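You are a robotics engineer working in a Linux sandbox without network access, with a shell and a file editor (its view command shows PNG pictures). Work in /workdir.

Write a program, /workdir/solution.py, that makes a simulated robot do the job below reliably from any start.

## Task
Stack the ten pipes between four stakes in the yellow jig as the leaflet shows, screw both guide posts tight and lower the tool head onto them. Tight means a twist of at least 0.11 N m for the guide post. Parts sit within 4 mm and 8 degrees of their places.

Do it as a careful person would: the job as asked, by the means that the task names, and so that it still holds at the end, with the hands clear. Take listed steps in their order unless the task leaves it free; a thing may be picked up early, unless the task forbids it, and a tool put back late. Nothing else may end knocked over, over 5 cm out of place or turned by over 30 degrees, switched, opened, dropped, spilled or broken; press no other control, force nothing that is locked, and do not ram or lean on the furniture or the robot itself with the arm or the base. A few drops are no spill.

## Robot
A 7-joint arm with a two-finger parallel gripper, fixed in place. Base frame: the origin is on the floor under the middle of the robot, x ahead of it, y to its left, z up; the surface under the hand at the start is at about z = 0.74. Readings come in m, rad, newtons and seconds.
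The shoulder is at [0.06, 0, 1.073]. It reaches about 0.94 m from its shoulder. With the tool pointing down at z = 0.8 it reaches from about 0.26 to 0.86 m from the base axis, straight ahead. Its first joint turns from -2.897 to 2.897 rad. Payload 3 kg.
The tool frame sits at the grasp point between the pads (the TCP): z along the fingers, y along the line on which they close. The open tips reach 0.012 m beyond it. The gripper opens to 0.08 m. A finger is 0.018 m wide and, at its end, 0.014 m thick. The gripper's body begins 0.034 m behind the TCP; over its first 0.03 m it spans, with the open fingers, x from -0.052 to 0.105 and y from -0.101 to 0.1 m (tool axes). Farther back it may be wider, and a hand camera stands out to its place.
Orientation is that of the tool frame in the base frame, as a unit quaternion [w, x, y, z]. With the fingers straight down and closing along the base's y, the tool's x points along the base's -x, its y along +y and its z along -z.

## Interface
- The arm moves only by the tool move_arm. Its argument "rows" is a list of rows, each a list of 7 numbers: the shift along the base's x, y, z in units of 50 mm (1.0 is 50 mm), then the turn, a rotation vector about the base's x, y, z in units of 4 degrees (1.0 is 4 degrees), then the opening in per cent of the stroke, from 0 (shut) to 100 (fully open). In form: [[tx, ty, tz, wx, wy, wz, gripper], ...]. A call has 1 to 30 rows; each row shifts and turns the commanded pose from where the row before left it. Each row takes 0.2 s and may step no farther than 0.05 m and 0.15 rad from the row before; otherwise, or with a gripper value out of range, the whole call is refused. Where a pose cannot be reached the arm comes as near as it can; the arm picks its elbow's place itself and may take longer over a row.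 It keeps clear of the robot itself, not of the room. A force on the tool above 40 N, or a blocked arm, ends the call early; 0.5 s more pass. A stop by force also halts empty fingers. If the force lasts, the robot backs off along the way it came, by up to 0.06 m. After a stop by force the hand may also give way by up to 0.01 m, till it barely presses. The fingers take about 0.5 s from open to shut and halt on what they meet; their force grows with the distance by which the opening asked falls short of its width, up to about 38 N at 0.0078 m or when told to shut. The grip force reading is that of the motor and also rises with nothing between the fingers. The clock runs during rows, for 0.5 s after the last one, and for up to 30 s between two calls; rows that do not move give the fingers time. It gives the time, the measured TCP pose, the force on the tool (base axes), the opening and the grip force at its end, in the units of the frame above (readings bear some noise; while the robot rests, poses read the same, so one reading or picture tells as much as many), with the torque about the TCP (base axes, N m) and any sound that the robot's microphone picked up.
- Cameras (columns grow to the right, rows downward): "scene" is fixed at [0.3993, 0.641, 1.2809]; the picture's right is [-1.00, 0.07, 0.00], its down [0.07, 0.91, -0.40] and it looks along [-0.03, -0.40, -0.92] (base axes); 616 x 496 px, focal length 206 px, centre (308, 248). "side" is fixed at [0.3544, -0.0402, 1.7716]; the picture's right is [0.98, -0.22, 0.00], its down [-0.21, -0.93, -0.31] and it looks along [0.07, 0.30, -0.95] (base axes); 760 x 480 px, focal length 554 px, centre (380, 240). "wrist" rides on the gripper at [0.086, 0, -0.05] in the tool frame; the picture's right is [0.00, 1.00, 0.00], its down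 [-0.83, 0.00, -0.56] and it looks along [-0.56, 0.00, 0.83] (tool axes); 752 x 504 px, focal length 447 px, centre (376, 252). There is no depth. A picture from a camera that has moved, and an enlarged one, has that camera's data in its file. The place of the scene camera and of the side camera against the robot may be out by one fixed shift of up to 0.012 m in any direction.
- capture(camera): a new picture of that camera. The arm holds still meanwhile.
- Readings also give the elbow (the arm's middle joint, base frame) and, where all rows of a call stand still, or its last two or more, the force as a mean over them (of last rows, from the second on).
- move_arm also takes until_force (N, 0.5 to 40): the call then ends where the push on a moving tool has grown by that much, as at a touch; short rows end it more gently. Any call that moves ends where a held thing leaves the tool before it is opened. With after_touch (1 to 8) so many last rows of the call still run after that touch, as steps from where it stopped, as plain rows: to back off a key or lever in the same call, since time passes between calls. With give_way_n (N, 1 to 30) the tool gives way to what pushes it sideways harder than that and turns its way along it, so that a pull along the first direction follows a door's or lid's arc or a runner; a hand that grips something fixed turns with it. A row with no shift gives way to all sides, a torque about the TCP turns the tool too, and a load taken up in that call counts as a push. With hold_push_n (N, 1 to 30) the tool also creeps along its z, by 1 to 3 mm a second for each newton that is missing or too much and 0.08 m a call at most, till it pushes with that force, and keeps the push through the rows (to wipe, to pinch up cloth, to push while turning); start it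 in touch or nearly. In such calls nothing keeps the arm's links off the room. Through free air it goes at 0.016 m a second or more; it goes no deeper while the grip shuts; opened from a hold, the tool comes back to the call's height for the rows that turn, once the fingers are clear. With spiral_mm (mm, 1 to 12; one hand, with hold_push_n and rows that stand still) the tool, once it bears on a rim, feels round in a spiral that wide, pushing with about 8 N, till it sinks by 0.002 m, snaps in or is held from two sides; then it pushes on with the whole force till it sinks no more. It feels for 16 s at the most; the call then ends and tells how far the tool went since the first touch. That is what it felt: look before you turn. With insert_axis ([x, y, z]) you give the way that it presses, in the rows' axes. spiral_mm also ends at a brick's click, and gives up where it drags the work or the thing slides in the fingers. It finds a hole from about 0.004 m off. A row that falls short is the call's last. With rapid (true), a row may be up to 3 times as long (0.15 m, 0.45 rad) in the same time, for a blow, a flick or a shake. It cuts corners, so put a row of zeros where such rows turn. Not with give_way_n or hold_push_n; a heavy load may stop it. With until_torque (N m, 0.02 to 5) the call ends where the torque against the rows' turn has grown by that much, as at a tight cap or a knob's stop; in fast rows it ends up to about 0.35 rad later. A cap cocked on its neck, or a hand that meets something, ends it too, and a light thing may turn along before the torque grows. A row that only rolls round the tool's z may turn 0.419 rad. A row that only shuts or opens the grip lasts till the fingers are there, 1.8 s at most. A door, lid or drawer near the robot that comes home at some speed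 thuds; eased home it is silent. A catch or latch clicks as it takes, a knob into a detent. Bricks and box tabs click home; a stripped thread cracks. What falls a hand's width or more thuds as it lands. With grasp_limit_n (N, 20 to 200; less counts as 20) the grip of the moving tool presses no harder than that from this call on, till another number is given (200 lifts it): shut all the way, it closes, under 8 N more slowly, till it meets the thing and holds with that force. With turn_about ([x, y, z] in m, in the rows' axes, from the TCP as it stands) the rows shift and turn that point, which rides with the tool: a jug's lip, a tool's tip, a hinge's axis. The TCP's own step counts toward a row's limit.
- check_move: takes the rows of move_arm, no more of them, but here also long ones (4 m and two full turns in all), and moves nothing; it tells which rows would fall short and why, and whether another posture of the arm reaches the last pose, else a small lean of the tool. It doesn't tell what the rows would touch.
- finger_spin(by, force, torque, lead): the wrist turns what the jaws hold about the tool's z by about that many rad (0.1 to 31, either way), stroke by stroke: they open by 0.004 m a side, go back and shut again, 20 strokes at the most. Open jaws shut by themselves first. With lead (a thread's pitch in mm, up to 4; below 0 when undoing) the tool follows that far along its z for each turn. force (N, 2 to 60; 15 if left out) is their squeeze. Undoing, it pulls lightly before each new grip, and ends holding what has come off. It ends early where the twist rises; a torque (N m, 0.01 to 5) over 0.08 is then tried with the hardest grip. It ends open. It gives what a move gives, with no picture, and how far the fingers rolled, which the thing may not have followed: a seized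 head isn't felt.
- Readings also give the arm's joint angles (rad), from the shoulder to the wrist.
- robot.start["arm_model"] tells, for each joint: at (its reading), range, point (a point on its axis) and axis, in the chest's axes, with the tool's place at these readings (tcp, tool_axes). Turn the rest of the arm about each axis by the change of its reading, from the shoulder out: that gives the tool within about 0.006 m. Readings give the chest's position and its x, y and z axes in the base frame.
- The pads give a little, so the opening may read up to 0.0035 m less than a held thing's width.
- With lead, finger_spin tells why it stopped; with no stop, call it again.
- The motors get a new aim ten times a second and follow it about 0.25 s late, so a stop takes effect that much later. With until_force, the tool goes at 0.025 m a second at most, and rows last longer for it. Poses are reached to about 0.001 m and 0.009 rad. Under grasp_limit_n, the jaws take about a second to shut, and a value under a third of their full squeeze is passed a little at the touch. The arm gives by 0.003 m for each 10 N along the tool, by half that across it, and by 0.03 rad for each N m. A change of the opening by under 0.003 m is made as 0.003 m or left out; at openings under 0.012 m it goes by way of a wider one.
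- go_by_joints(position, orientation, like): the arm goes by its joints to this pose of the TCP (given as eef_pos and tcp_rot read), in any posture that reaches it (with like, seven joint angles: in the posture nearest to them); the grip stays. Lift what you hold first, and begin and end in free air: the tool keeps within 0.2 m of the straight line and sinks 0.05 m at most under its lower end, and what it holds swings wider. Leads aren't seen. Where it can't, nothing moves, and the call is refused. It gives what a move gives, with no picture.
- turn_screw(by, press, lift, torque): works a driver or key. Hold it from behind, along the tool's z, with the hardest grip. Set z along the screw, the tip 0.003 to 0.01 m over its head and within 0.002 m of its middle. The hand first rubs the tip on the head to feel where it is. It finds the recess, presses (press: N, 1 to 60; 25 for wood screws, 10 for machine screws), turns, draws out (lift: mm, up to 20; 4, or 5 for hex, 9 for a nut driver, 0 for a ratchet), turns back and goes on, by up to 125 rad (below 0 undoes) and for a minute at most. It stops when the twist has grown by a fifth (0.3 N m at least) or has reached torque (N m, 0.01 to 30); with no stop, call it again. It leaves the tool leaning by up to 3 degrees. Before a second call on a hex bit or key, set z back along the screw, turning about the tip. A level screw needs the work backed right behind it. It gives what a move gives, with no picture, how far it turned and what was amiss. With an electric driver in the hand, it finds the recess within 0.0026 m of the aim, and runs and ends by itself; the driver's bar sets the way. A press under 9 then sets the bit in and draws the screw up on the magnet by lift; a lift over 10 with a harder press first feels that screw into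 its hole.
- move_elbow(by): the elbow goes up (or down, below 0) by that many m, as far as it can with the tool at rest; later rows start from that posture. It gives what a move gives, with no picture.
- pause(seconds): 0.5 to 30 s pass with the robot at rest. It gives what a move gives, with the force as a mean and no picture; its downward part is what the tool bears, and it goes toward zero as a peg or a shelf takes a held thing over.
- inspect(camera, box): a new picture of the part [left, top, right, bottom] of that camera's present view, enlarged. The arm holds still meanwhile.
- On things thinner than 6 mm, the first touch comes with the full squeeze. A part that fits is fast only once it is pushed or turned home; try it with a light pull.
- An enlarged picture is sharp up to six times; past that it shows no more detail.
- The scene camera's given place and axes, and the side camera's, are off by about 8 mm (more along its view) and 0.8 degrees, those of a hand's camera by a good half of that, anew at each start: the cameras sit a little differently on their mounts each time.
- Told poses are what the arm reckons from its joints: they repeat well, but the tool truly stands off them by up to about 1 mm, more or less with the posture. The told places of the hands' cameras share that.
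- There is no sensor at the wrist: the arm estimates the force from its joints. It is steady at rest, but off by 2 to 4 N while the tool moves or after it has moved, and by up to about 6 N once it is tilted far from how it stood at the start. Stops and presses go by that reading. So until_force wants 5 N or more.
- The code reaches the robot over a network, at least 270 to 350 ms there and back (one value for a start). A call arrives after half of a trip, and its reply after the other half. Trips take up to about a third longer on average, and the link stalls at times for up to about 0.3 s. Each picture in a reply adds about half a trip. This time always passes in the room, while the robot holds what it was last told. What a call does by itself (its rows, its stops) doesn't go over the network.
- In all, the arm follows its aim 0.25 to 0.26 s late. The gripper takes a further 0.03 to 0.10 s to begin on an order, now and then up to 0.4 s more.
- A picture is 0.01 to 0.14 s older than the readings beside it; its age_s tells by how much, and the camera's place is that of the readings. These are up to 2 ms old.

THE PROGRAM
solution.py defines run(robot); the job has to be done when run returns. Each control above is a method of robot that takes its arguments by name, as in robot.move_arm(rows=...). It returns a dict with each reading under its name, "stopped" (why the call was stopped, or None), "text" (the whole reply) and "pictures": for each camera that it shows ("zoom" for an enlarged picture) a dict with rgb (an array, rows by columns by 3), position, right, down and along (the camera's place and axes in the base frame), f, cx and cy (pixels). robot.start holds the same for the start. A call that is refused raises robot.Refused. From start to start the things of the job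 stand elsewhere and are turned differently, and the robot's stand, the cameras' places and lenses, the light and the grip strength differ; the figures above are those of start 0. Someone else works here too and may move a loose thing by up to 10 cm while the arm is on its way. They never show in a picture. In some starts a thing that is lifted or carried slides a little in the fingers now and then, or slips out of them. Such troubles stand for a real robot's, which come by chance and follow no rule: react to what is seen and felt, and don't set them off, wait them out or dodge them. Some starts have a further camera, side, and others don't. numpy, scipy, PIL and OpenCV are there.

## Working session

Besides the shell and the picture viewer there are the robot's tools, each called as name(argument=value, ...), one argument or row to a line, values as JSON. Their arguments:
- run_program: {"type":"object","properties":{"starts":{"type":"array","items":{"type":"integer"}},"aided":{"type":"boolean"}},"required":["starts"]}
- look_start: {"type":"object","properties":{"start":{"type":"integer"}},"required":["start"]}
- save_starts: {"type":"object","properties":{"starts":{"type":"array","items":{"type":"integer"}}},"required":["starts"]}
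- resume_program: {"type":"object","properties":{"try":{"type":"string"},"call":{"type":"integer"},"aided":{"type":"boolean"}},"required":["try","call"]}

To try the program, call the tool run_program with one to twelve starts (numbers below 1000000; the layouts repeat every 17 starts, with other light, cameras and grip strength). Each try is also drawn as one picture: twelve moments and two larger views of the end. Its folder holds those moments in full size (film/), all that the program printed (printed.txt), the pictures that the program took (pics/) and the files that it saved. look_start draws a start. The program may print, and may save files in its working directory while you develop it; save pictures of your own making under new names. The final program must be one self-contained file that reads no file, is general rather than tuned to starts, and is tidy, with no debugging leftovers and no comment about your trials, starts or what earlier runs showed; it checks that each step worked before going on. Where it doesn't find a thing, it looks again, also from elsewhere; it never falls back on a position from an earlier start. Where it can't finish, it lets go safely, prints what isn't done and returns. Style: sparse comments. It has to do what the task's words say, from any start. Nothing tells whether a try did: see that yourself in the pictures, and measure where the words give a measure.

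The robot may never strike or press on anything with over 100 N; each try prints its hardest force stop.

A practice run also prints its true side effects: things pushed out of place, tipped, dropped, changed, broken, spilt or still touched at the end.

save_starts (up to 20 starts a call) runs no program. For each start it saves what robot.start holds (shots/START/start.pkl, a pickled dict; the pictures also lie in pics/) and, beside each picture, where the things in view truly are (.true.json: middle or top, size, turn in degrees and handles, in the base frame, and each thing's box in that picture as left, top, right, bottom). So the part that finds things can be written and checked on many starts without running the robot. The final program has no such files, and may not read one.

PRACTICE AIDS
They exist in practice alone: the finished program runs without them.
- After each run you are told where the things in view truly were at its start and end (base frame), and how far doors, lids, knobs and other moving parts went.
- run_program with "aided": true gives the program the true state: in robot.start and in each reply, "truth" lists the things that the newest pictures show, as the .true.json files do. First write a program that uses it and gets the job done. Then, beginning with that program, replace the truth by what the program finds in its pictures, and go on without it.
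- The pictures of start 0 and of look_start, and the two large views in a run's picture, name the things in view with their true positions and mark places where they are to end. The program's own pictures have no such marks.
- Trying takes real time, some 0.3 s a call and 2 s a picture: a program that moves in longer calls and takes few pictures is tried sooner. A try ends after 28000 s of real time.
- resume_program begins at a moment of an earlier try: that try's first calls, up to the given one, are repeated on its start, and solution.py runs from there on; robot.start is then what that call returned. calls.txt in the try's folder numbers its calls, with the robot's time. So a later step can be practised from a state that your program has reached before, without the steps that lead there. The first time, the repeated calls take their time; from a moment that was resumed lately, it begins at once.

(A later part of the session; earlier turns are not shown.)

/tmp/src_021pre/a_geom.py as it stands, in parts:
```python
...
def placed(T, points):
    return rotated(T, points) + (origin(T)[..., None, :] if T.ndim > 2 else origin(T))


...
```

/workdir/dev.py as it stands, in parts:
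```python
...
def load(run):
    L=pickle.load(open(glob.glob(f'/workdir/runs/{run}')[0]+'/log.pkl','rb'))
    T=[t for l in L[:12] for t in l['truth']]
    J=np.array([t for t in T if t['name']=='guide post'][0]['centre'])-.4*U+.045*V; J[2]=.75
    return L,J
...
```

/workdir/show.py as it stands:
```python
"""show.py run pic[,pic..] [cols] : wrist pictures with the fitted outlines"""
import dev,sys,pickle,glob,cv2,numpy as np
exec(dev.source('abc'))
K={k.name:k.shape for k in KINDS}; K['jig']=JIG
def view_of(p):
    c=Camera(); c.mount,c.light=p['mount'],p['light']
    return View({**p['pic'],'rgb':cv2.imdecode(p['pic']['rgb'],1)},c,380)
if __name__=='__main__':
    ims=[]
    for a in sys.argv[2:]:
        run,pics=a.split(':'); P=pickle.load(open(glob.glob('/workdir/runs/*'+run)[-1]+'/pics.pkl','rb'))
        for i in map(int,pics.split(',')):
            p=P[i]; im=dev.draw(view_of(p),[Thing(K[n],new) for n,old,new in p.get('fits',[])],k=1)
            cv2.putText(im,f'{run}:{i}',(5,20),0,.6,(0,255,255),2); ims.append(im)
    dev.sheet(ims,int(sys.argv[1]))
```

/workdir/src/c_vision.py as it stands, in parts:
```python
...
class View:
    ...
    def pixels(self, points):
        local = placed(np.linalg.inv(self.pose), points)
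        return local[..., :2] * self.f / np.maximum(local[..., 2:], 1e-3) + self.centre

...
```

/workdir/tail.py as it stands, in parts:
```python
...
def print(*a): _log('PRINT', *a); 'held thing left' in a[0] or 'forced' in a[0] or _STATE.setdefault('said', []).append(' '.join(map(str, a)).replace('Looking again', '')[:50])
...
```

run_program(
  starts=[10003,10004,10005,10006,10007,10008,10009,10010],
  aided=true,
)

```text
start 10003: the program ran to its end; ended at 611 s after 253 calls; force stops 0; side effects: none; picture: runs/025_start10003/film.png
truly, at the start (base frame, m): short pipe middle [0.239, 0.52, 0.771], turned 45.0 degrees; short pipe middle [0.61, 0.15, 0.771], turned 45.0 degrees; short pipe middle [0.282, 0.568, 0.771], turned 45.0 degrees; short pipe middle [0.651, 0.199, 0.771], turned 45.0 degrees; short pipe middle [0.324, 0.616, 0.771], turned 45.0 degrees; short pipe middle [0.697, 0.243, 0.771], turned 45.0 degrees; short pipe middle [0.372, 0.659, 0.771], turned 45.0 degrees; short pipe middle [0.74, 0.291, 0.771], turned 45.0 degrees; short pipe middle [0.415, 0.707, 0.771], turned 45.0 degrees; short pipe middle [0.792, 0.33, 0.771], turned 45.0 degrees; blue stake middle [0.171, 0.652, 0.783], turned -45.0 degrees; blue stake middle [0.21, 0.691, 0.783], turned -45.0 degrees; blue stake middle [0.249, 0.73, 0.783], turned -45.0 degrees; blue stake middle [0.288, 0.769, 0.783], turned -45.0 degrees; red tool head middle [0.428, 0.324, 0.783], turned -41.0 degrees; guide post middle [0.764, 0.113, 0.854], turned -45.0 degrees
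truly, at the end (base frame, m): short pipe middle [0.239, 0.52, 0.771], turned 45.0 degrees; short pipe middle [0.61, 0.15, 0.771], turned 45.0 degrees; short pipe middle [0.162, 0.788, 0.757], turned -45.0 degrees; short pipe middle [0.651, 0.199, 0.771], turned 45.0 degrees; short pipe middle [0.1, 0.623, 0.757], turned 45.0 degrees; short pipe middle [0.697, 0.243, 0.771], turned 45.0 degrees; short pipe middle [0.372, 0.659, 0.771], turned 45.0 degrees; short pipe middle [0.74, 0.291, 0.771], turned 45.0 degrees; short pipe middle [0.415, 0.707, 0.771], turned 45.0 degrees; short pipe middle [0.792, 0.33, 0.771], turned 45.0 degrees; blue stake middle [0.603, 0.401, 0.789], turned -91.0 degrees; blue stake middle [0.486, 0.519, 0.789], turned -54.0 degrees; blue stake middle [0.54, 0.338, 0.789], turned -106.0 degrees; blue stake middle [0.422, 0.455, 0.789], turned 0.0 degrees; red tool head middle [0.428, 0.324, 0.783], turned -41.0 degrees; guide post middle [0.764, 0.113, 0.854], turned -45.0 degrees
['DROP stake 0.30', 'DROP stake 0.19', 'DROP stake 0.35', 'DROP stake 0.20', 'Stopping: stakes in.', 'Not done: place 10 x pipe, place 1 x tool head, pl', '10 pipe 446.2 4 stake 0.9 1 head 206.4 1 post 279.8'] [1.9 1.1 2.7]

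start 10004: the program ran to its end; ended at 864 s after 351 calls; force stops 0; side effects: none; picture: runs/025_start10004/film.png
truly, at the start (base frame, m): short pipe middle [0.168, 0.52, 0.771], turned 45.0 degrees; short pipe middle [0.539, 0.15, 0.771], turned 45.0 degrees; short pipe middle [0.212, 0.568, 0.771], turned 45.0 degrees; short pipe middle [0.58, 0.199, 0.771], turned 45.0 degrees; short pipe middle [0.254, 0.616, 0.771], turned 45.0 degrees; short pipe middle [0.626, 0.243, 0.771], turned 45.0 degrees; short pipe middle [0.301, 0.659, 0.771], turned 45.0 degrees; short pipe middle [0.669, 0.291, 0.771], turned 45.0 degrees; short pipe middle [0.344, 0.707, 0.771], turned 45.0 degrees; short pipe middle [0.721, 0.33, 0.771], turned 45.0 degrees; blue stake middle [0.101, 0.652, 0.783], turned -45.0 degrees; blue stake middle [0.14, 0.691, 0.783], turned -45.0 degrees; blue stake middle [0.179, 0.73, 0.783], turned -45.0 degrees; blue stake middle [0.217, 0.769, 0.783], turned -45.0 degrees; red tool head middle [0.326, 0.331, 0.783], turned -49.0 degrees; guide post middle [0.693, 0.113, 0.854], turned -45.0 degrees
truly, at the end (base frame, m): short pipe middle [0.455, 0.413, 0.79], turned -45.0 degrees; short pipe middle [0.483, 0.387, 0.79], turned -45.0 degrees; short pipe middle [0.401, 0.469, 0.791], turned -45.0 degrees; short pipe middle [0.428, 0.441, 0.791], turned -45.0 degrees; short pipe middle [0.441, 0.427, 0.818], turned -45.0 degrees; short pipe middle [0.47, 0.4, 0.818], turned -45.0 degrees; short pipe middle [0.456, 0.414, 0.845], turned -45.0 degrees; short pipe middle [0.414, 0.455, 0.818], turned -45.0 degrees; short pipe middle [0.442, 0.428, 0.873], turned -45.0 degrees; short pipe middle [0.428, 0.441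, 0.845], turned 135.0 degrees; blue stake middle [0.532, 0.401, 0.789], turned -76.0 degrees; blue stake middle [0.013, 0.876, 0.746], turned 164.0 degrees; blue stake middle [0.415, 0.518, 0.789], turned -30.0 degrees; blue stake middle [0.469, 0.337, 0.789], turned -75.0 degrees; red tool head middle [0.326, 0.331, 0.783], turned -49.0 degrees; guide post middle [0.693, 0.113, 0.854], turned -45.0 degrees
['DROP stake 0.31', 'DROP stake 0.47', 'DROP stake 0.41', 'Stopping: no stake can be brought to its place.', 'Not done: place 1 x stake, place 1 x tool head, pl', '10 pipe 1.2 4 stake 540.0 1 head 217.8 1 post 279.8'] [1.7 0.7 1.7]

start 10005: the program ran to its end; ended at 818 s after 299 calls; force stops 0; side effects: none; picture: runs/025_start10005/film.png
truly, at the start (base frame, m): short pipe middle [0.274, 0.485, 0.771], turned 45.0 degrees; short pipe middle [0.645, 0.114, 0.771], turned 45.0 degrees; short pipe middle [0.318, 0.532, 0.771], turned 45.0 degrees; short pipe middle [0.686, 0.163, 0.771], turned 45.0 degrees; short pipe middle [0.36, 0.581, 0.771], turned 45.0 degrees; short pipe middle [0.732, 0.208, 0.771], turned 45.0 degrees; short pipe middle [0.407, 0.624, 0.771], turned 45.0 degrees; short pipe middle [0.775, 0.256, 0.771], turned 45.0 degrees; short pipe middle [0.45, 0.671, 0.771], turned 45.0 degrees; short pipe middle [0.827, 0.294, 0.771], turned 45.0 degrees; blue stake middle [0.207, 0.617, 0.783], turned -45.0 degrees; blue stake middle [0.246, 0.656, 0.783], turned -45.0 degrees; blue stake middle [0.285, 0.695, 0.783], turned -45.0 degrees; blue stake middle [0.324, 0.734, 0.783], turned -45.0 degrees; red tool head middle [0.468, 0.297, 0.783], turned 148.0 degrees; guide post middle [0.799, 0.078, 0.854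], turned -45.0 degrees
truly, at the end (base frame, m): short pipe middle [0.589, 0.351, 0.79], turned -45.0 degrees; short pipe middle [0.562, 0.379, 0.79], turned -45.0 degrees; short pipe middle [0.534, 0.406, 0.791], turned -45.0 degrees; short pipe middle [0.508, 0.434, 0.79], turned -45.0 degrees; short pipe middle [0.576, 0.365, 0.818], turned -45.0 degrees; short pipe middle [0.548, 0.392, 0.818], turned -45.0 degrees; short pipe middle [0.521, 0.42, 0.818], turned -45.0 degrees; short pipe middle [0.562, 0.378, 0.845], turned -45.0 degrees; short pipe middle [0.534, 0.406, 0.845], turned -45.0 degrees; short pipe middle [0.548, 0.392, 0.872], turned 135.0 degrees; blue stake middle [0.638, 0.366, 0.789], turned 1.0 degrees; blue stake middle [0.513, 0.602, 0.746], turned 86.0 degrees; blue stake middle [0.521, 0.483, 0.789], turned -45.0 degrees; blue stake middle [0.575, 0.302, 0.789], turned -89.0 degrees; red tool head middle [0.468, 0.297, 0.783], turned 148.0 degrees; guide post middle [0.799, 0.078, 0.854], turned -45.0 degrees
['DROP stake 0.54', 'DROP stake 0.73', 'Stopping: no stake can be brought to its place.', 'Not done: place 1 x stake, place 1 x tool head, pl', '10 pipe 1.1 4 stake 126.6 1 head 200.5 1 post 279.8'] [1.3 0.8 0.9]

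start 10006: the program ran to its end; ended at 1075 s after 398 calls; force stops 1, the hardest at 40 N; side effects: none; picture: runs/025_start10006/film.png
truly, at the start (base frame, m): short pipe middle [0.133, 0.556, 0.771], turned 45.0 degrees; short pipe middle [0.504, 0.185, 0.771], turned 45.0 degrees; short pipe middle [0.176, 0.603, 0.771], turned 45.0 degrees; short pipe middle [0.545, 0.234, 0.771], turned 45.0 degrees; short pipe middle [0.218, 0.652, 0.771], turned 45.0 degrees; short pipe middle [0.591, 0.279, 0.771], turned 45.0 degrees; short pipe middle [0.266, 0.694, 0.771], turned 45.0 degrees; short pipe middle [0.634, 0.326, 0.771], turned 45.0 degrees; short pipe middle [0.309, 0.742, 0.771], turned 45.0 degrees; short pipe middle [0.686, 0.365, 0.771], turned 45.0 degrees; blue stake middle [0.065, 0.688, 0.783], turned -45.0 degrees; blue stake middle [0.104, 0.727, 0.783], turned -45.0 degrees; blue stake middle [0.143, 0.765, 0.783], turned -45.0 degrees; blue stake middle [0.182, 0.804, 0.783], turned -45.0 degrees; red tool head middle [0.31, 0.332, 0.783], turned -43.0 degrees; guide post middle [0.658, 0.148, 0.854], turned -45.0 degrees
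truly, at the end (base frame, m): short pipe middle [0.133, 0.556, 0.771], turned 45.0 degrees; short pipe middle [0.504, 0.185, 0.771], turned 45.0 degrees; short pipe middle [0.176, 0.603, 0.771], turned 45.0 degrees; short pipe middle [0.545, 0.234, 0.771], turned 45.0 degrees; short pipe middle [0.668, 0.042, 0.757], turned -45.0 degrees; short pipe middle [0.591, 0.279, 0.771], turned 45.0 degrees; short pipe middle [-0.008, 0.655, 0.757], turned 45.0 degrees; short pipe middle [0.634, 0.326, 0.771], turned 45.0 degrees; short pipe middle [0.309, 0.742, 0.771], turned 45.0 degrees; short pipe middle [0.686, 0.365, 0.771], turned 45.0 degrees; blue stake middle [0.497, 0.436, 0.789], turned 26.0 degrees; blue stake middle [0.433, 0.373, 0.789], turned 47.0 degrees; blue stake middle [0.38, 0.554, 0.789], turned -60.0 degrees; blue stake middle [0.316, 0.49, 0.789], turned -51.0 degrees; red tool head middle [0.31, 0.332, 0.783], turned -43.0 degrees; guide post middle [0.658, 0.148, 0.854], turned -45.0 degrees
['DROP stake 0.42', 'DROP stake 0.37', 'NUDGE', 'DROP stake 0.82', ": something is in the hand's way.", ": something is in the hand's way.", ": something is in the hand's way.", 'LOST stake at [-433.   -6.  199.]', 'DROP stake 0.65', 'Stopping: stakes in.', 'Not done: place 10 x pipe, place 1 x tool head, pl', '10 pipe 440.0 4 stake 1.2 1 head 226.1 1 post 279.8'] [2.  1.  1.3]

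start 10007: the program ran to its end; ended at 749 s after 303 calls; force stops 0; side effects: none; picture: runs/025_start10007/film.png
truly, at the start (base frame, m): short pipe middle [0.204, 0.556, 0.771], turned 45.0 degrees; short pipe middle [0.574, 0.185, 0.771], turned 45.0 degrees; short pipe middle [0.247, 0.603, 0.771], turned 45.0 degrees; short pipe middle [0.616, 0.234, 0.771], turned 45.0 degrees; short pipe middle [0.289, 0.652, 0.771], turned 45.0 degrees; short pipe middle [0.662, 0.279, 0.771], turned 45.0 degrees; short pipe middle [0.337, 0.694, 0.771], turned 45.0 degrees; short pipe middle [0.705, 0.326, 0.771], turned 45.0 degrees; short pipe middle [0.379, 0.742, 0.771], turned 45.0 degrees; short pipe middle [0.757, 0.365, 0.771], turned 45.0 degrees; blue stake middle [0.136, 0.688, 0.783], turned -45.0 degrees; blue stake middle [0.175, 0.727, 0.783], turned -45.0 degrees; blue stake middle [0.214, 0.765, 0.783], turned -45.0 degrees; blue stake middle [0.253, 0.804, 0.783], turned -45.0 degrees; red tool head middle [0.38, 0.361, 0.783], turned -44.0 degrees; guide post middle [0.728, 0.148, 0.854], turned -45.0 degrees
truly, at the end (base frame, m): short pipe middle [0.204, 0.556, 0.771], turned 45.0 degrees; short pipe middle [0.574, 0.185, 0.771], turned 45.0 degrees; short pipe middle [0.126, 0.819, 0.757], turned -45.0 degrees; short pipe middle [0.616, 0.234, 0.771], turned 45.0 degrees; short pipe middle [0.739, 0.041, 0.757], turned -45.0 degrees; short pipe middle [0.662, 0.279, 0.771], turned 45.0 degrees; short pipe middle [0.062, 0.657, 0.757], turned 45.0 degrees; short pipe middle [0.705, 0.326, 0.771], turned 45.0 degrees; short pipe middle [0.379, 0.742, 0.771], turned 45.0 degrees; short pipe middle [0.757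, 0.365, 0.771], turned 45.0 degrees; blue stake middle [0.568, 0.436, 0.789], turned 60.0 degrees; blue stake middle [0.451, 0.553, 0.789], turned -30.0 degrees; blue stake middle [0.504, 0.373, 0.789], turned 3.0 degrees; blue stake middle [0.387, 0.49, 0.789], turned 179.0 degrees; red tool head middle [0.38, 0.361, 0.783], turned -44.0 degrees; guide post middle [0.728, 0.148, 0.854], turned -45.0 degrees
['DROP stake 0.19', 'DROP stake 0.02', 'DROP stake 0.54', 'DROP stake 0.81', 'Stopping: stakes in.', 'Not done: place 10 x pipe, place 1 x tool head, pl', '10 pipe 443.3 4 stake 0.9 1 head 210.7 1 post 279.8'] [2.9 1.8 2.8]

start 10008: the program ran to its end; ended at 1021 s after 420 calls; force stops 1, the hardest at 40 N; side effects: none; picture: runs/025_start10008/film.png
truly, at the start (base frame, m): short pipe middle [0.31, 0.52, 0.771], turned 45.0 degrees; short pipe middle [0.68, 0.15, 0.771], turned 45.0 degrees; short pipe middle [0.353, 0.568, 0.771], turned 45.0 degrees; short pipe middle [0.722, 0.199, 0.771], turned 45.0 degrees; short pipe middle [0.395, 0.616, 0.771], turned 45.0 degrees; short pipe middle [0.768, 0.243, 0.771], turned 45.0 degrees; short pipe middle [0.443, 0.659, 0.771], turned 45.0 degrees; short pipe middle [0.811, 0.291, 0.771], turned 45.0 degrees; short pipe middle [0.485, 0.707, 0.771], turned 45.0 degrees; short pipe middle [0.863, 0.33, 0.771], turned 45.0 degrees; blue stake middle [0.242, 0.652, 0.783], turned -45.0 degrees; blue stake middle [0.281, 0.691, 0.783], turned -45.0 degrees; blue stake middle [0.32, 0.73, 0.783], turned -45.0 degrees; blue stake middle [0.359, 0.769, 0.783], turned -45.0 degrees; red tool head middle [0.515, 0.334, 0.783], turned 176.0 degrees; guide post middle [0.834, 0.113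, 0.854], turned -45.0 degrees
truly, at the end (base frame, m): short pipe middle [0.31, 0.52, 0.771], turned 45.0 degrees; short pipe middle [0.68, 0.15, 0.771], turned 45.0 degrees; short pipe middle [0.353, 0.568, 0.771], turned 45.0 degrees; short pipe middle [0.722, 0.199, 0.771], turned 45.0 degrees; short pipe middle [0.843, 0.003, 0.757], turned -45.0 degrees; short pipe middle [0.768, 0.243, 0.771], turned 45.0 degrees; short pipe middle [0.17, 0.624, 0.757], turned 45.0 degrees; short pipe middle [0.811, 0.291, 0.771], turned 45.0 degrees; short pipe middle [0.233, 0.788, 0.757], turned -45.0 degrees; short pipe middle [0.863, 0.33, 0.771], turned 45.0 degrees; blue stake middle [0.674, 0.401, 0.789], turned 156.0 degrees; blue stake middle [0.556, 0.519, 0.789], turned -75.0 degrees; blue stake middle [0.61, 0.337, 0.789], turned -78.0 degrees; blue stake middle [0.493, 0.455, 0.789], turned -17.0 degrees; red tool head middle [0.476, 0.319, 0.783], turned 135.0 degrees; guide post middle [0.834, 0.113, 0.854], turned -45.0 degrees
['DROP stake 0.22', ': stopped in row 15: the force on the tool passed ', 'DROP stake 0.39', 'DROP stake 0.17', 'DROP stake 0.51', 'Stopping: stakes in.', 'Not done: place 10 x pipe, place 1 x tool head, pl', '10 pipe 445.5 4 stake 0.8 1 head 218.9 1 post 279.8'] [2.9 2.  2.9]

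start 10009: the program ran to its end; ended at 1944 s after 704 calls; force stops 0; side effects: none; picture: runs/025_start10009/film.png
truly, at the start (base frame, m): short pipe middle [0.204, 0.556, 0.771], turned 45.0 degrees; short pipe middle [0.574, 0.185, 0.771], turned 45.0 degrees; short pipe middle [0.247, 0.603, 0.771], turned 45.0 degrees; short pipe middle [0.616, 0.234, 0.771], turned 45.0 degrees; short pipe middle [0.289, 0.652, 0.771], turned 45.0 degrees; short pipe middle [0.662, 0.279, 0.771], turned 45.0 degrees; short pipe middle [0.337, 0.694, 0.771], turned 45.0 degrees; short pipe middle [0.705, 0.326, 0.771], turned 45.0 degrees; short pipe middle [0.38, 0.742, 0.771], turned 45.0 degrees; short pipe middle [0.757, 0.365, 0.771], turned 45.0 degrees; blue stake middle [0.136, 0.688, 0.783], turned -45.0 degrees; blue stake middle [0.175, 0.727, 0.783], turned -45.0 degrees; blue stake middle [0.214, 0.765, 0.783], turned -45.0 degrees; blue stake middle [0.253, 0.804, 0.783], turned -45.0 degrees; red tool head middle [0.384, 0.321, 0.783], turned -47.0 degrees; guide post middle [0.728, 0.148, 0.854], turned -45.0 degrees
truly, at the end (base frame, m): 
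['DROP stake 0.59', 'DROP stake 0.02', 'DROP stake 0.19', ": the stake isn't between the fingers.", 'DROP stake 0.35', 'NUDGE', 'NUDGE', 'NUDGE', 'NUDGE', 'Stopping: no stake can be brought to its place.', 'Not done: place 1 x stake, place 1 x tool head, pl'] [2.5 1.1 2.3]

start 10010: the program ran to its end; ended at 805 s after 315 calls; force stops 0; side effects: none; picture: runs/025_start10010/film.png
truly, at the start (base frame, m): short pipe middle [0.274, 0.485, 0.771], turned 45.0 degrees; short pipe middle [0.645, 0.114, 0.771], turned 45.0 degrees; short pipe middle [0.318, 0.532, 0.771], turned 45.0 degrees; short pipe middle [0.686, 0.163, 0.771], turned 45.0 degrees; short pipe middle [0.36, 0.581, 0.771], turned 45.0 degrees; short pipe middle [0.732, 0.208, 0.771], turned 45.0 degrees; short pipe middle [0.407, 0.624, 0.771], turned 45.0 degrees; short pipe middle [0.775, 0.256, 0.771], turned 45.0 degrees; short pipe middle [0.45, 0.671, 0.771], turned 45.0 degrees; short pipe middle [0.827, 0.294, 0.771], turned 45.0 degrees; blue stake middle [0.207, 0.617, 0.783], turned -45.0 degrees; blue stake middle [0.246, 0.656, 0.783], turned -45.0 degrees; blue stake middle [0.285, 0.695, 0.783], turned -45.0 degrees; blue stake middle [0.324, 0.734, 0.783], turned -45.0 degrees; red tool head middle [0.459, 0.273, 0.783], turned -51.0 degrees; guide post middle [0.799, 0.078, 0.854], turned -45.0 degrees
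truly, at the end (base frame, m): short pipe middle [0.274, 0.485, 0.771], turned 45.0 degrees; short pipe middle [0.645, 0.114, 0.771], turned 45.0 degrees; short pipe middle [0.132, 0.586, 0.757], turned 45.0 degrees; short pipe middle [0.686, 0.163, 0.771], turned 45.0 degrees; short pipe middle [0.36, 0.581, 0.771], turned 45.0 degrees; short pipe middle [0.732, 0.208, 0.771], turned 45.0 degrees; short pipe middle [0.196, 0.748, 0.757], turned -45.0 degrees; short pipe middle [0.775, 0.256, 0.771], turned 45.0 degrees; short pipe middle [0.45, 0.671, 0.771], turned 45.0 degrees; short pipe middle [0.827, 0.294, 0.771], turned 45.0 degrees; blue stake middle [0.639, 0.366, 0.789], turned -10.0 degrees; blue stake middle [0.521, 0.483, 0.789], turned -44.0 degrees; blue stake middle [0.575, 0.302, 0.789], turned 8.0 degrees; blue stake middle [0.458, 0.419, 0.789], turned 92.0 degrees; red tool head middle [0.459, 0.273, 0.783], turned -51.0 degrees; guide post middle [0.799, 0.078, 0.854], turned -45.0 degrees
['DROP stake 0.53', 'DROP stake 0.01', 'DROP stake 0.29', 'LOST stake at [-398.   -9.  140.]', 'LOST stake at [-319.   69.  171.]', 'Stopping: stakes in.', 'Not done: place 10 x pipe, place 1 x tool head, pl', '10 pipe 443.3 4 stake 0.8 1 head 216.5 1 post 279.8'] [2.9 2.  1.5]
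```

```bash
cd /workdir && f(){ grep -v -E "align (pipe|tool|jig|guide)|feel short|END|mouth|inhand pipe|go_by_j" runs/025_start$1/log.txt; }; echo == 10005; f 10005 | grep -A9 "DROP stake 0.73" | cut -c1-150;  f 10005 | grep -E "search stake|PUSH" | tail -4 | cut -c1-170; echo == 10004;  f 10004 | grep -A8 "DROP stake 0.41" | cut -c1-150; echo == 10009; f 10009 | grep -A400 "DROP stake 0.35" | grep -E "search stake|PUSH|force': 10|PLAN stake.*->" | cut -c1-170 | head -30; echo == 10008; f 10008 | grep -B8 -A3 "passed" | cut -c1-210 | head -24;  echo == 10006; f 10006 | grep -A34 "DROP stake 0.82" | cut -c1-180
```

```text
== 10005
 171.4 DROP stake 0.73 [-145.   43.  171.] tilt 0 yaw 38 span 0.584
 176.1    grip 0.0 26.0 [0.56, 0.58, 0.39, 1.72, -0.27, 0.89, -0.5]
 176.1 PRINT Looking again: forced.
 180.4    move_arm {'until_force': 15} z 0.9611 F [1.0, 0.6, -0.5] Tz -0.18 w 0.0081  
 195.6    align stake 2 pic 21 0.43 moved [ 0.1 -0.9 -1. ] turn 0.3 err [ 1.5 -1.9  0.3]
 195.6 search stake 1 of 1 views 3 pic 21 t 0.5 [0.67] [-173.  122.    6.] [0.76, 0.65, -0.0]
 195.6 PLAN stake 1 0 t 0.9 none
 195.6 PLAN stake 1 43 t 2.0 none
 195.6 PLAN stake 1 15043 t 3.0 none
 195.6 PLAN stake 1 0 t 0.1 [-401.   26.   54.] tilt 0 yaw 18 span 0.647 -> [-83.  45.  62.] tilt 0 yaw 44 span 0.584 g [ 0.   0.  12.5]
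 120.4 search stake 1 of 1 views 3 pic 14 t 0.4 [0.57] [-193.   20.   37.] [-0.0, -0.0, 1.0]
 195.6 search stake 1 of 1 views 3 pic 21 t 0.5 [0.67] [-173.  122.    6.] [0.76, 0.65, -0.0]
 772.8 search stake 1 of 1 views 3 pic 60 t 0.7 [0.68] [-174.  122.    6.] [-0.76, -0.65, 0.0]
 799.5 search stake 1 of 1 views 3 pic 63 t 0.6 [0.68] [-173.  122.    6.] [-0.76, -0.65, 0.0]
== 10004
 338.7 DROP stake 0.41 [-416.  -52.  216.] tilt 36 yaw 135 span 0.514
 343.2    grip 0.0 33.8 [1.16, 0.44, 0.39, 1.93, -1.16, 0.55, -1.42]
 343.2 PRINT Looking again: forced.
 347.7    move_arm {'until_force': 15} z 0.9964 F [0.4, 0.3, -1.4] Tz -0.05 w 0.0081  
 363.7    align stake 3 pic 33 0.62 moved [ 0.   0.2 -0.8] turn 0.2 err [-1.3 -0.3 -1.1]
 363.7 search stake 1 of 1 views 3 pic 33 t 0.6 [0.46] [-620.   15.    6.] [-0.49, 0.87, 0.0]
 363.7 PLAN stake 1 0 t 1.0 none
 363.7 PLAN stake 1 44 t 1.4 none
 363.7 PLAN stake 1 14044 t 6.8 none
== 10009
1019.1 search stake 1 of 1 views 3 pic 82 t 0.6 [0.64] [-330.   51.    6.] [0.12, 0.99, -0.0]
1019.1 PLAN stake 1 13041 t 7.7 [-336.   51.   16.] tilt 7 yaw 54 span 0.676 -> [-262. -115.   15.] tilt 0 yaw 60 span 0.511 g [-8.8 -7.   0. ]
1019.1 PUSH [-341.   -6.   19.] tilt 20 yaw 52 span 0.661 [-11.8  22.    0. ]
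1056.4    move_arm {'until_force': 10} z 0.7592 F [-1.3, -0.8, 1.8] Tz -0.01 w 0.0  
1075.3 search stake 1 of 1 views 3 pic 85 t 0.6 [0.66] [-333.   64.    6.] [-0.2, -0.98, -0.0]
1075.3 PUSH [-345.    8.   14.] tilt 0 yaw 2 span 0.656 [-9.9 23.   0. ]
1104.0    move_arm {'until_force': 10} z 0.7545 F [0.1, -0.2, 0.2] Tz 0.03 w 0.0  
1122.5 search stake 1 of 1 views 3 pic 88 t 0.6 [0.68] [-333.   78.    6.] [-0.22, -0.97, -0.0]
1122.5 PUSH [-344.   18.   17.] tilt 20 yaw 182 span 0.609 [-18.9  46.3   0. ]
1160.2    move_arm {'until_force': 10} z 0.7573 F [1.1, 1.4, 1.0] Tz -0.08 w 0.0  
1182.9 search stake 1 of 1 views 3 pic 91 t 0.6 [0.63] [-333.   93.    6.] [0.2, 0.98, 0.0]
1182.9 PUSH [-342.   35.   19.] tilt 20 yaw 48 span 0.622 [-9.9 23.   0. ]
1211.2    move_arm {'until_force': 10} z 0.7595 F [-0.2, 1.7, -0.6] Tz -0.05 w 0.0  
1228.3 search stake 1 of 1 views 3 pic 94 t 0.6 [0.57] [-333.  108.    6.] [-0.23, -0.97, -0.0]
1905.0 search stake 1 of 1 views 3 pic 142 t 0.6 [0.67] [-334.  109.    6.] [-0.23, -0.97, -0.0]
1926.5 search stake 1 of 1 views 3 pic 145 t 0.6 [0.65] [-334.  109.    6.] [-0.22, -0.97, 0.0]
== 10008
 256.1    move_arm {'until_force': 7.5} z 0.7755 F [0.3, -0.3, -0.7] Tz 0.19 w 0.0463  
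 257.3    grip 0.0331 27.9 [0.67, 1.02, 0.52, 1.39, -0.51, 1.0, -1.04]
 274.9    move_arm {'until_force': 7.5} z 0.7607 F [-1.6, 0.3, -0.8] Tz 0.17 w 0.0331 stopped in row 9: TOUCH 
 292.7 PLAN stake 1 0 t 0.3 none
 292.7 PLAN stake 1 36 t 3.5 [-366.   -7.   21.] tilt 21 yaw 63 span 0.627 -> [-150. -177.   16.] tilt 20 yaw -10 span 0.381 g [10.  0. 22.]
 312.2    align stake 1 pic 30 0.54 moved [-1.3 -0.2  0. ] turn 0.4 err [ 0.9 -0.6 -0.7]
 317.1    move_arm {'until_force': 7.5} z 0.7606 F [-0.7, -0.6, 1.5] Tz 0.21 w 0.0241  
 318.3    grip 0.0112 28.0 [0.7, 1.06, 0.57, 1.5, -0.26, 0.58, -1.12]
 327.8    move_arm {} z 0.7772 F [-0.2, -0.9, 0.7] Tz 0.11 w 0.0112 stopped in row 15: the force on the tool passed its limit at 40 N (the readings are from after the stop) ['stops so far: 1, the hardest at 40 
 327.8 PRINT Looking again: stopped in row 15: the force on the tool passed its limit at 40 N (the readings are from after the stop); the commanded pose is now the measured one.
 336.6    inhand stake pic 31 0.28 n 1 w 0.0112 moved [-1.4 -0.   0.6] turn 0.0 err [-1.  -1.  -0.5]
 340.8    move_arm {'until_force': 7.5} z 0.7604 F [-1.4, -1.4, 0.9] Tz 0.13 w 0.0112 stopped in row 9: TOUCH ['stops so far: 1, the hardest at 40 N']
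 344.9    move_arm {'until_force': 15} z 0.8072 F [-0.5, -1.1, -1.1] Tz -0.05 w 0.0191  ['stops so far: 1, the hardest at 40 N']
== 10006
 586.6 DROP stake 0.82 [ 68. -35. 186.] tilt 0 yaw 45 span 0.456
 591.2    grip 0.0 26.6 [0.52, 0.19, 0.3, 2.25, -0.09, 0.72, -0.73]
 591.2 PRINT Looking again: forced.
 595.8    move_arm {'until_force': 15} z 0.9757 F [-0.3, -1.1, 0.6] Tz -0.15 w 0.0081  
 610.4    align stake 3 pic 49 0.55 moved [-1.  -1.3 -1.8] turn 0.1 err [-0.6 -0.7 -1.2]
 610.4    align stake 3 pic 49 0.47 moved [-1.2  1.1 -2.2] turn 0.1 err [-0.9  0.9 -1. ]
 610.4 search stake 1 of 1 views 3 pic 49 t 0.6 [0.58] [-4. 10. 27.] [-0.52, 0.8, 0.28]
 610.4 PLAN stake 1 0 t 5.6 none
 610.4 PLAN stake 1 41 t 7.6 [-4. 11. 38.] tilt 32 yaw 29 span 0.626 -> [-406.   21.   46.] tilt 42 yaw -70 span 0.659 g [-10.   0.   4.]
 636.1    align stake 1 pic 50 0.63 moved [0.9 0.2 0.1] turn 0.1 err [ 0.2  0.3 -1.7]
 641.0    move_arm {'until_force': 7.5} z 0.7889 F [0.0, -0.2, 0.5] Tz 0.09 w 0.0179 stopped in row 4: TOUCH 
 641.0 PRINT Looking again: something is in the hand's way.
 645.2    move_arm {'until_force': 15} z 0.8313 F [-0.8, -0.9, 0.6] Tz 0.08 w 0.026  
 664.9    align stake 3 pic 53 0.49 moved [-0.7 -0.8 -1.5] turn 0.2 err [-0.2 -0.3 -0.8]
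 664.9    align stake 3 pic 53 0.47 moved [-0.8  1.5 -2.2] turn 0.1 err [-0.5  1.3 -1. ]
 664.9 search stake 1 of 1 views 3 pic 53 t 0.7 [0.63] [-4. 10. 27.] [-0.52, 0.81, 0.27]
 664.9 PLAN stake 1 0 t 6.0 none
 664.9 PLAN stake 1 41 t 9.7 [-4. 11. 38.] tilt 33 yaw 29 span 0.628 -> [-406.   21.   46.] tilt 42 yaw -70 span 0.659 g [-10.   0.   4.]
 693.1    align stake 1 pic 54 0.63 moved [ 0.6 -0.2  0.1] turn 0.3 err [ 0.4  0.1 -1.4]
 697.7    move_arm {'until_force': 7.5} z 0.7954 F [-1.3, -0.6, -0.5] Tz 0.26 w 0.0179 stopped in row 3: TOUCH 
 697.7 PRINT Looking again: something is in the hand's way.
 701.9    move_arm {'until_force': 15} z 0.8374 F [-0.7, -0.6, -0.2] Tz 0.09 w 0.026  
 718.9    align stake 3 pic 57 0.47 moved [-0.6 -0.6 -2.2] turn 0.1 err [-0.2 -0.  -1.5]
 718.9    align stake 3 pic 57 0.46 moved [-0.7  1.6 -2.2] turn 0.1 err [-0.4  1.4 -1. ]
 718.9 search stake 1 of 1 views 3 pic 57 t 0.7 [0.62] [-4. 10. 27.] [-0.52, 0.8, 0.28]
 718.9 PLAN stake 1 0 t 5.9 none
 718.9 PLAN stake 1 41 t 9.9 [-4. 11. 38.] tilt 32 yaw 29 span 0.627 -> [-406.   21.   46.] tilt 42 yaw -70 span 0.659 g [-10.   0.   4.]
 747.1    align stake 1 pic 58 0.61 moved [ 0.3 -0.   0.1] turn 0.1 err [ 0.2  0.3 -1.9]
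 751.8    move_arm {'until_force': 7.5} z 0.7925 F [-0.3, 0.0, -0.2] Tz 0.12 w 0.0179 stopped in row 3: TOUCH 
 751.8 PRINT Looking again: something is in the hand's way.
 756.0    move_arm {'until_force': 15} z 0.8343 F [0.9, -1.0, 0.3] Tz 0.06 w 0.026  
 775.3    align stake 3 pic 61 0.49 moved [-0.7 -0.7 -1.7] turn 0.1 err [-0.2 -0.2 -1.1]
 775.3    align stake 3 pic 61 0.48 moved [-0.6  1.6 -2.4] turn 0.0 err [-0.4  1.4 -1.2]
 775.3 search stake 1 of 1 views 3 pic 61 t 0.6 [0.61] [-4. 10. 27.] [-0.52, 0.8, 0.29]
 775.3 PLAN stake 1 0 t 5.0 none
```

```bash
cd /workdir && python - <<'E'
from show import *
P=pickle.load(open('runs/023_start333/pics.pkl','rb'))
J=[f for f in P[4]['fits']][-1][2]
ims=[]
for i in (4,23):
    v=view_of({**P[i],'mount':P[10]['mount']}); im=cv2.resize(v.rgb[...,::-1],None,fx=3,fy=3,interpolation=cv2.INTER_CUBIC).copy()
    for y in (-.055,-.035,.035,.055):
        pts=[(x*.01935,y,(.0317 if x%2==0 else .0205)) for x in range(-3,4)]
        pts=[(-.07,y,0),(-.07,y,.0274)]+pts+[(.07,y,.0274),(.07,y,0)]
        px=(v.pixels(placed(J,np.array(pts)))+.5)*3-.5
        cv2.polylines(im,[px.astype(np.int32)],False,(0,0,255),1,cv2.LINE_AA)
    c=((v.pixels(placed(J,np.array([[0,0,.02]])))[0])*3).astype(int); h=420 if i==4 else 600
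    im=cv2.getRectSubPix(im,(2*h,int(1.6*h)),tuple(map(float,c))); ims.append(cv2.resize(im,(840,672),interpolation=cv2.INTER_AREA))
cv2.imwrite('v/a.png',np.hstack(ims))
E
grep -n -i -B3 -A3 "passed" runs/025_start10008/calls.txt | cut -c1-260 | head -20; grep -n "passed" runs/025_start10006/log.txt | cut -c1-200;  grep -B6 "passed" runs/025_start10006/log.txt | cut -c1-200 | head -8
```

```text
236: 921.0    move_arm {'until_force': 7.5} z 0.7564 F [2.3, -3.2, 1.5] Tz 0.24 w 0.0241 stopped in row 4: the force on the tool passed its limit at 40 N (the readings are from after the stop) ['stops
 897.3    align pipe 3 pic 70 0.46 moved [-0.4  0.6  0.5] turn 0.3 err [ 0.8  0.6 -0.5]
 897.3    align stake 3 pic 70 0.60 moved [-0.   0.2  0.8] turn 0.1 err [-1.2  1.3  0. ]
 897.3    align stake 3 pic 70 0.69 moved [-0.5 -0.3 -1.5] turn 0.3 err [-0.6  0.8 -1.4]
 897.3 PLAN stake 1 0 t 1.0 none
 897.3 PLAN stake 1 41 t 2.0 [-500.  -63.   16.] tilt 35 yaw 132 span 0.642 -> [-406.   21.   70.] tilt 55 yaw -70 span 0.658 g [-10.   0.  28.]
 915.7    align stake 1 pic 71 0.70 moved [-0.3  0.6  0.1] turn 0.1 err [-1.   1.4  0.1]
 921.0    move_arm {'until_force': 7.5} z 0.7564 F [2.3, -3.2, 1.5] Tz 0.24 w 0.0241 stopped in row 4: the force on the tool passed its limit at 40 N (the readings are from after the stop) ['stops so 
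```

View /workdir/v/a.png

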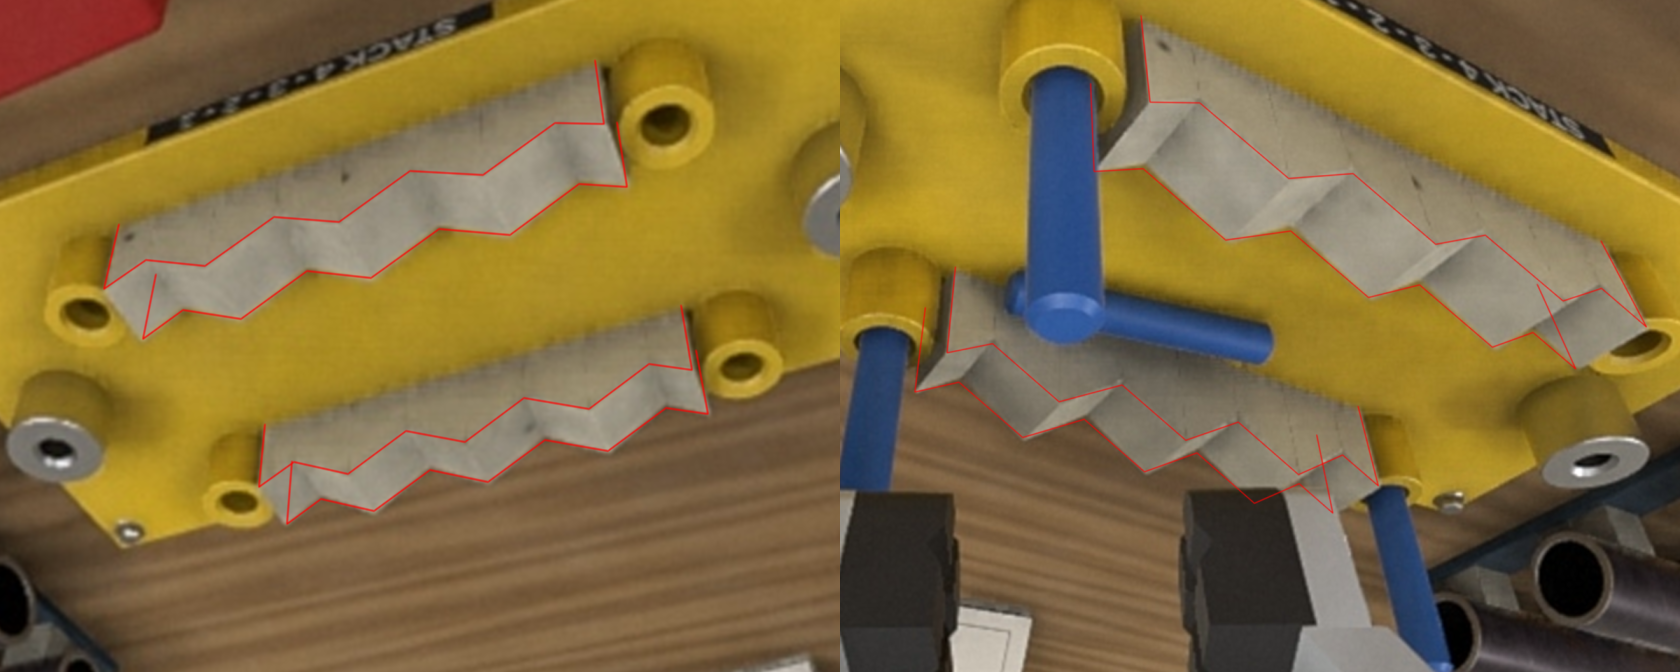

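```bash
cd /workdir && ls runs/025_start10008 runs/025_start10008/film | head -30; awk '$0 ~ / 3[12][0-9]\.[0-9]/' runs/025_start10008/calls.txt | cut -c1-200 | head -12; head -3 runs/025_start10008/calls.txt | cut -c1-200; grep -E "align tool|search tool" runs/025_start10008/log.txt | head -5 | cut -c1-170; python - <<'E'
import pickle,cv2,numpy as np
P=pickle.load(open('runs/025_start10008/pics.pkl','rb'))
ims=[cv2.imdecode(P[i]['pic']['rgb'],1)[...,::-1] for i in (30,31,32,33)]
cv2.imwrite('v/a.png',cv2.resize(np.vstack([np.hstack(ims[:2]),np.hstack(ims[2:])]),None,fx=.7,fy=.7,interpolation=cv2.INTER_AREA))
print([(t['name'],t['centre'],t['yaw']) for t in P[33]['truth'] if 'head' in t['name']],[(t['name'],t['centre'],t['yaw']) for t in P[20]['truth'] if 'head' in t['name']])
E
```

```text
runs/025_start10008:
calls.txt
film
film.png
log.txt
pics
pics.pkl
printed.txt
solution.py

runs/025_start10008/film:
00_0s.png
01_34s.png
02_81s.png
03_109s.png
04_165s.png
05_251s.png
06_355s.png
07_496s.png
08_690s.png
09_818s.png
10_960s.png
11_1021s.png
119 312.2 s move_arm
120 312.5 s capture
121 313.7 s move_arm
122 317.1 s move_arm
123 318.3 s move_arm
124 319.6 s move_arm
125 323.7 s move_arm
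126 327.8 s move_arm
127 329.0 s move_arm
1 5.2 s move_arm
2 5.5 s capture
3 11.5 s move_arm
  62.5 search tool head 1 of 1 views 10 pic 10 t 1.6 [0.47] [  19. -115.   64.] [-0.0, 0.0, 1.0]
  81.3    align tool head 1 pic 11 0.44 moved [ 0.1 -0.3 -0.1] turn 0.1 err [ 1.  -0.8 -0.8]
 119.7    align tool head 3 pic 15 0.61 moved [ 0.8  0.4 -1. ] turn 0.2 err [ 1.4 -0.8 -0.8]
 420.5    align tool head 2 pic 39 0.33 moved [1.4 0.6 0.7] turn 0.4 err [-8.4 -1.6 -0.2]
 945.9    align tool head 2 pic 85 0.35 moved [ 1.5 -0.3  0.4] turn 0.2 err [-6.9 -1.8  0.2]
[('red tool head', [0.476, 0.319, 0.783], 135.0)] [('red tool head', [0.467, 0.326, 0.783], 135.0)]
```

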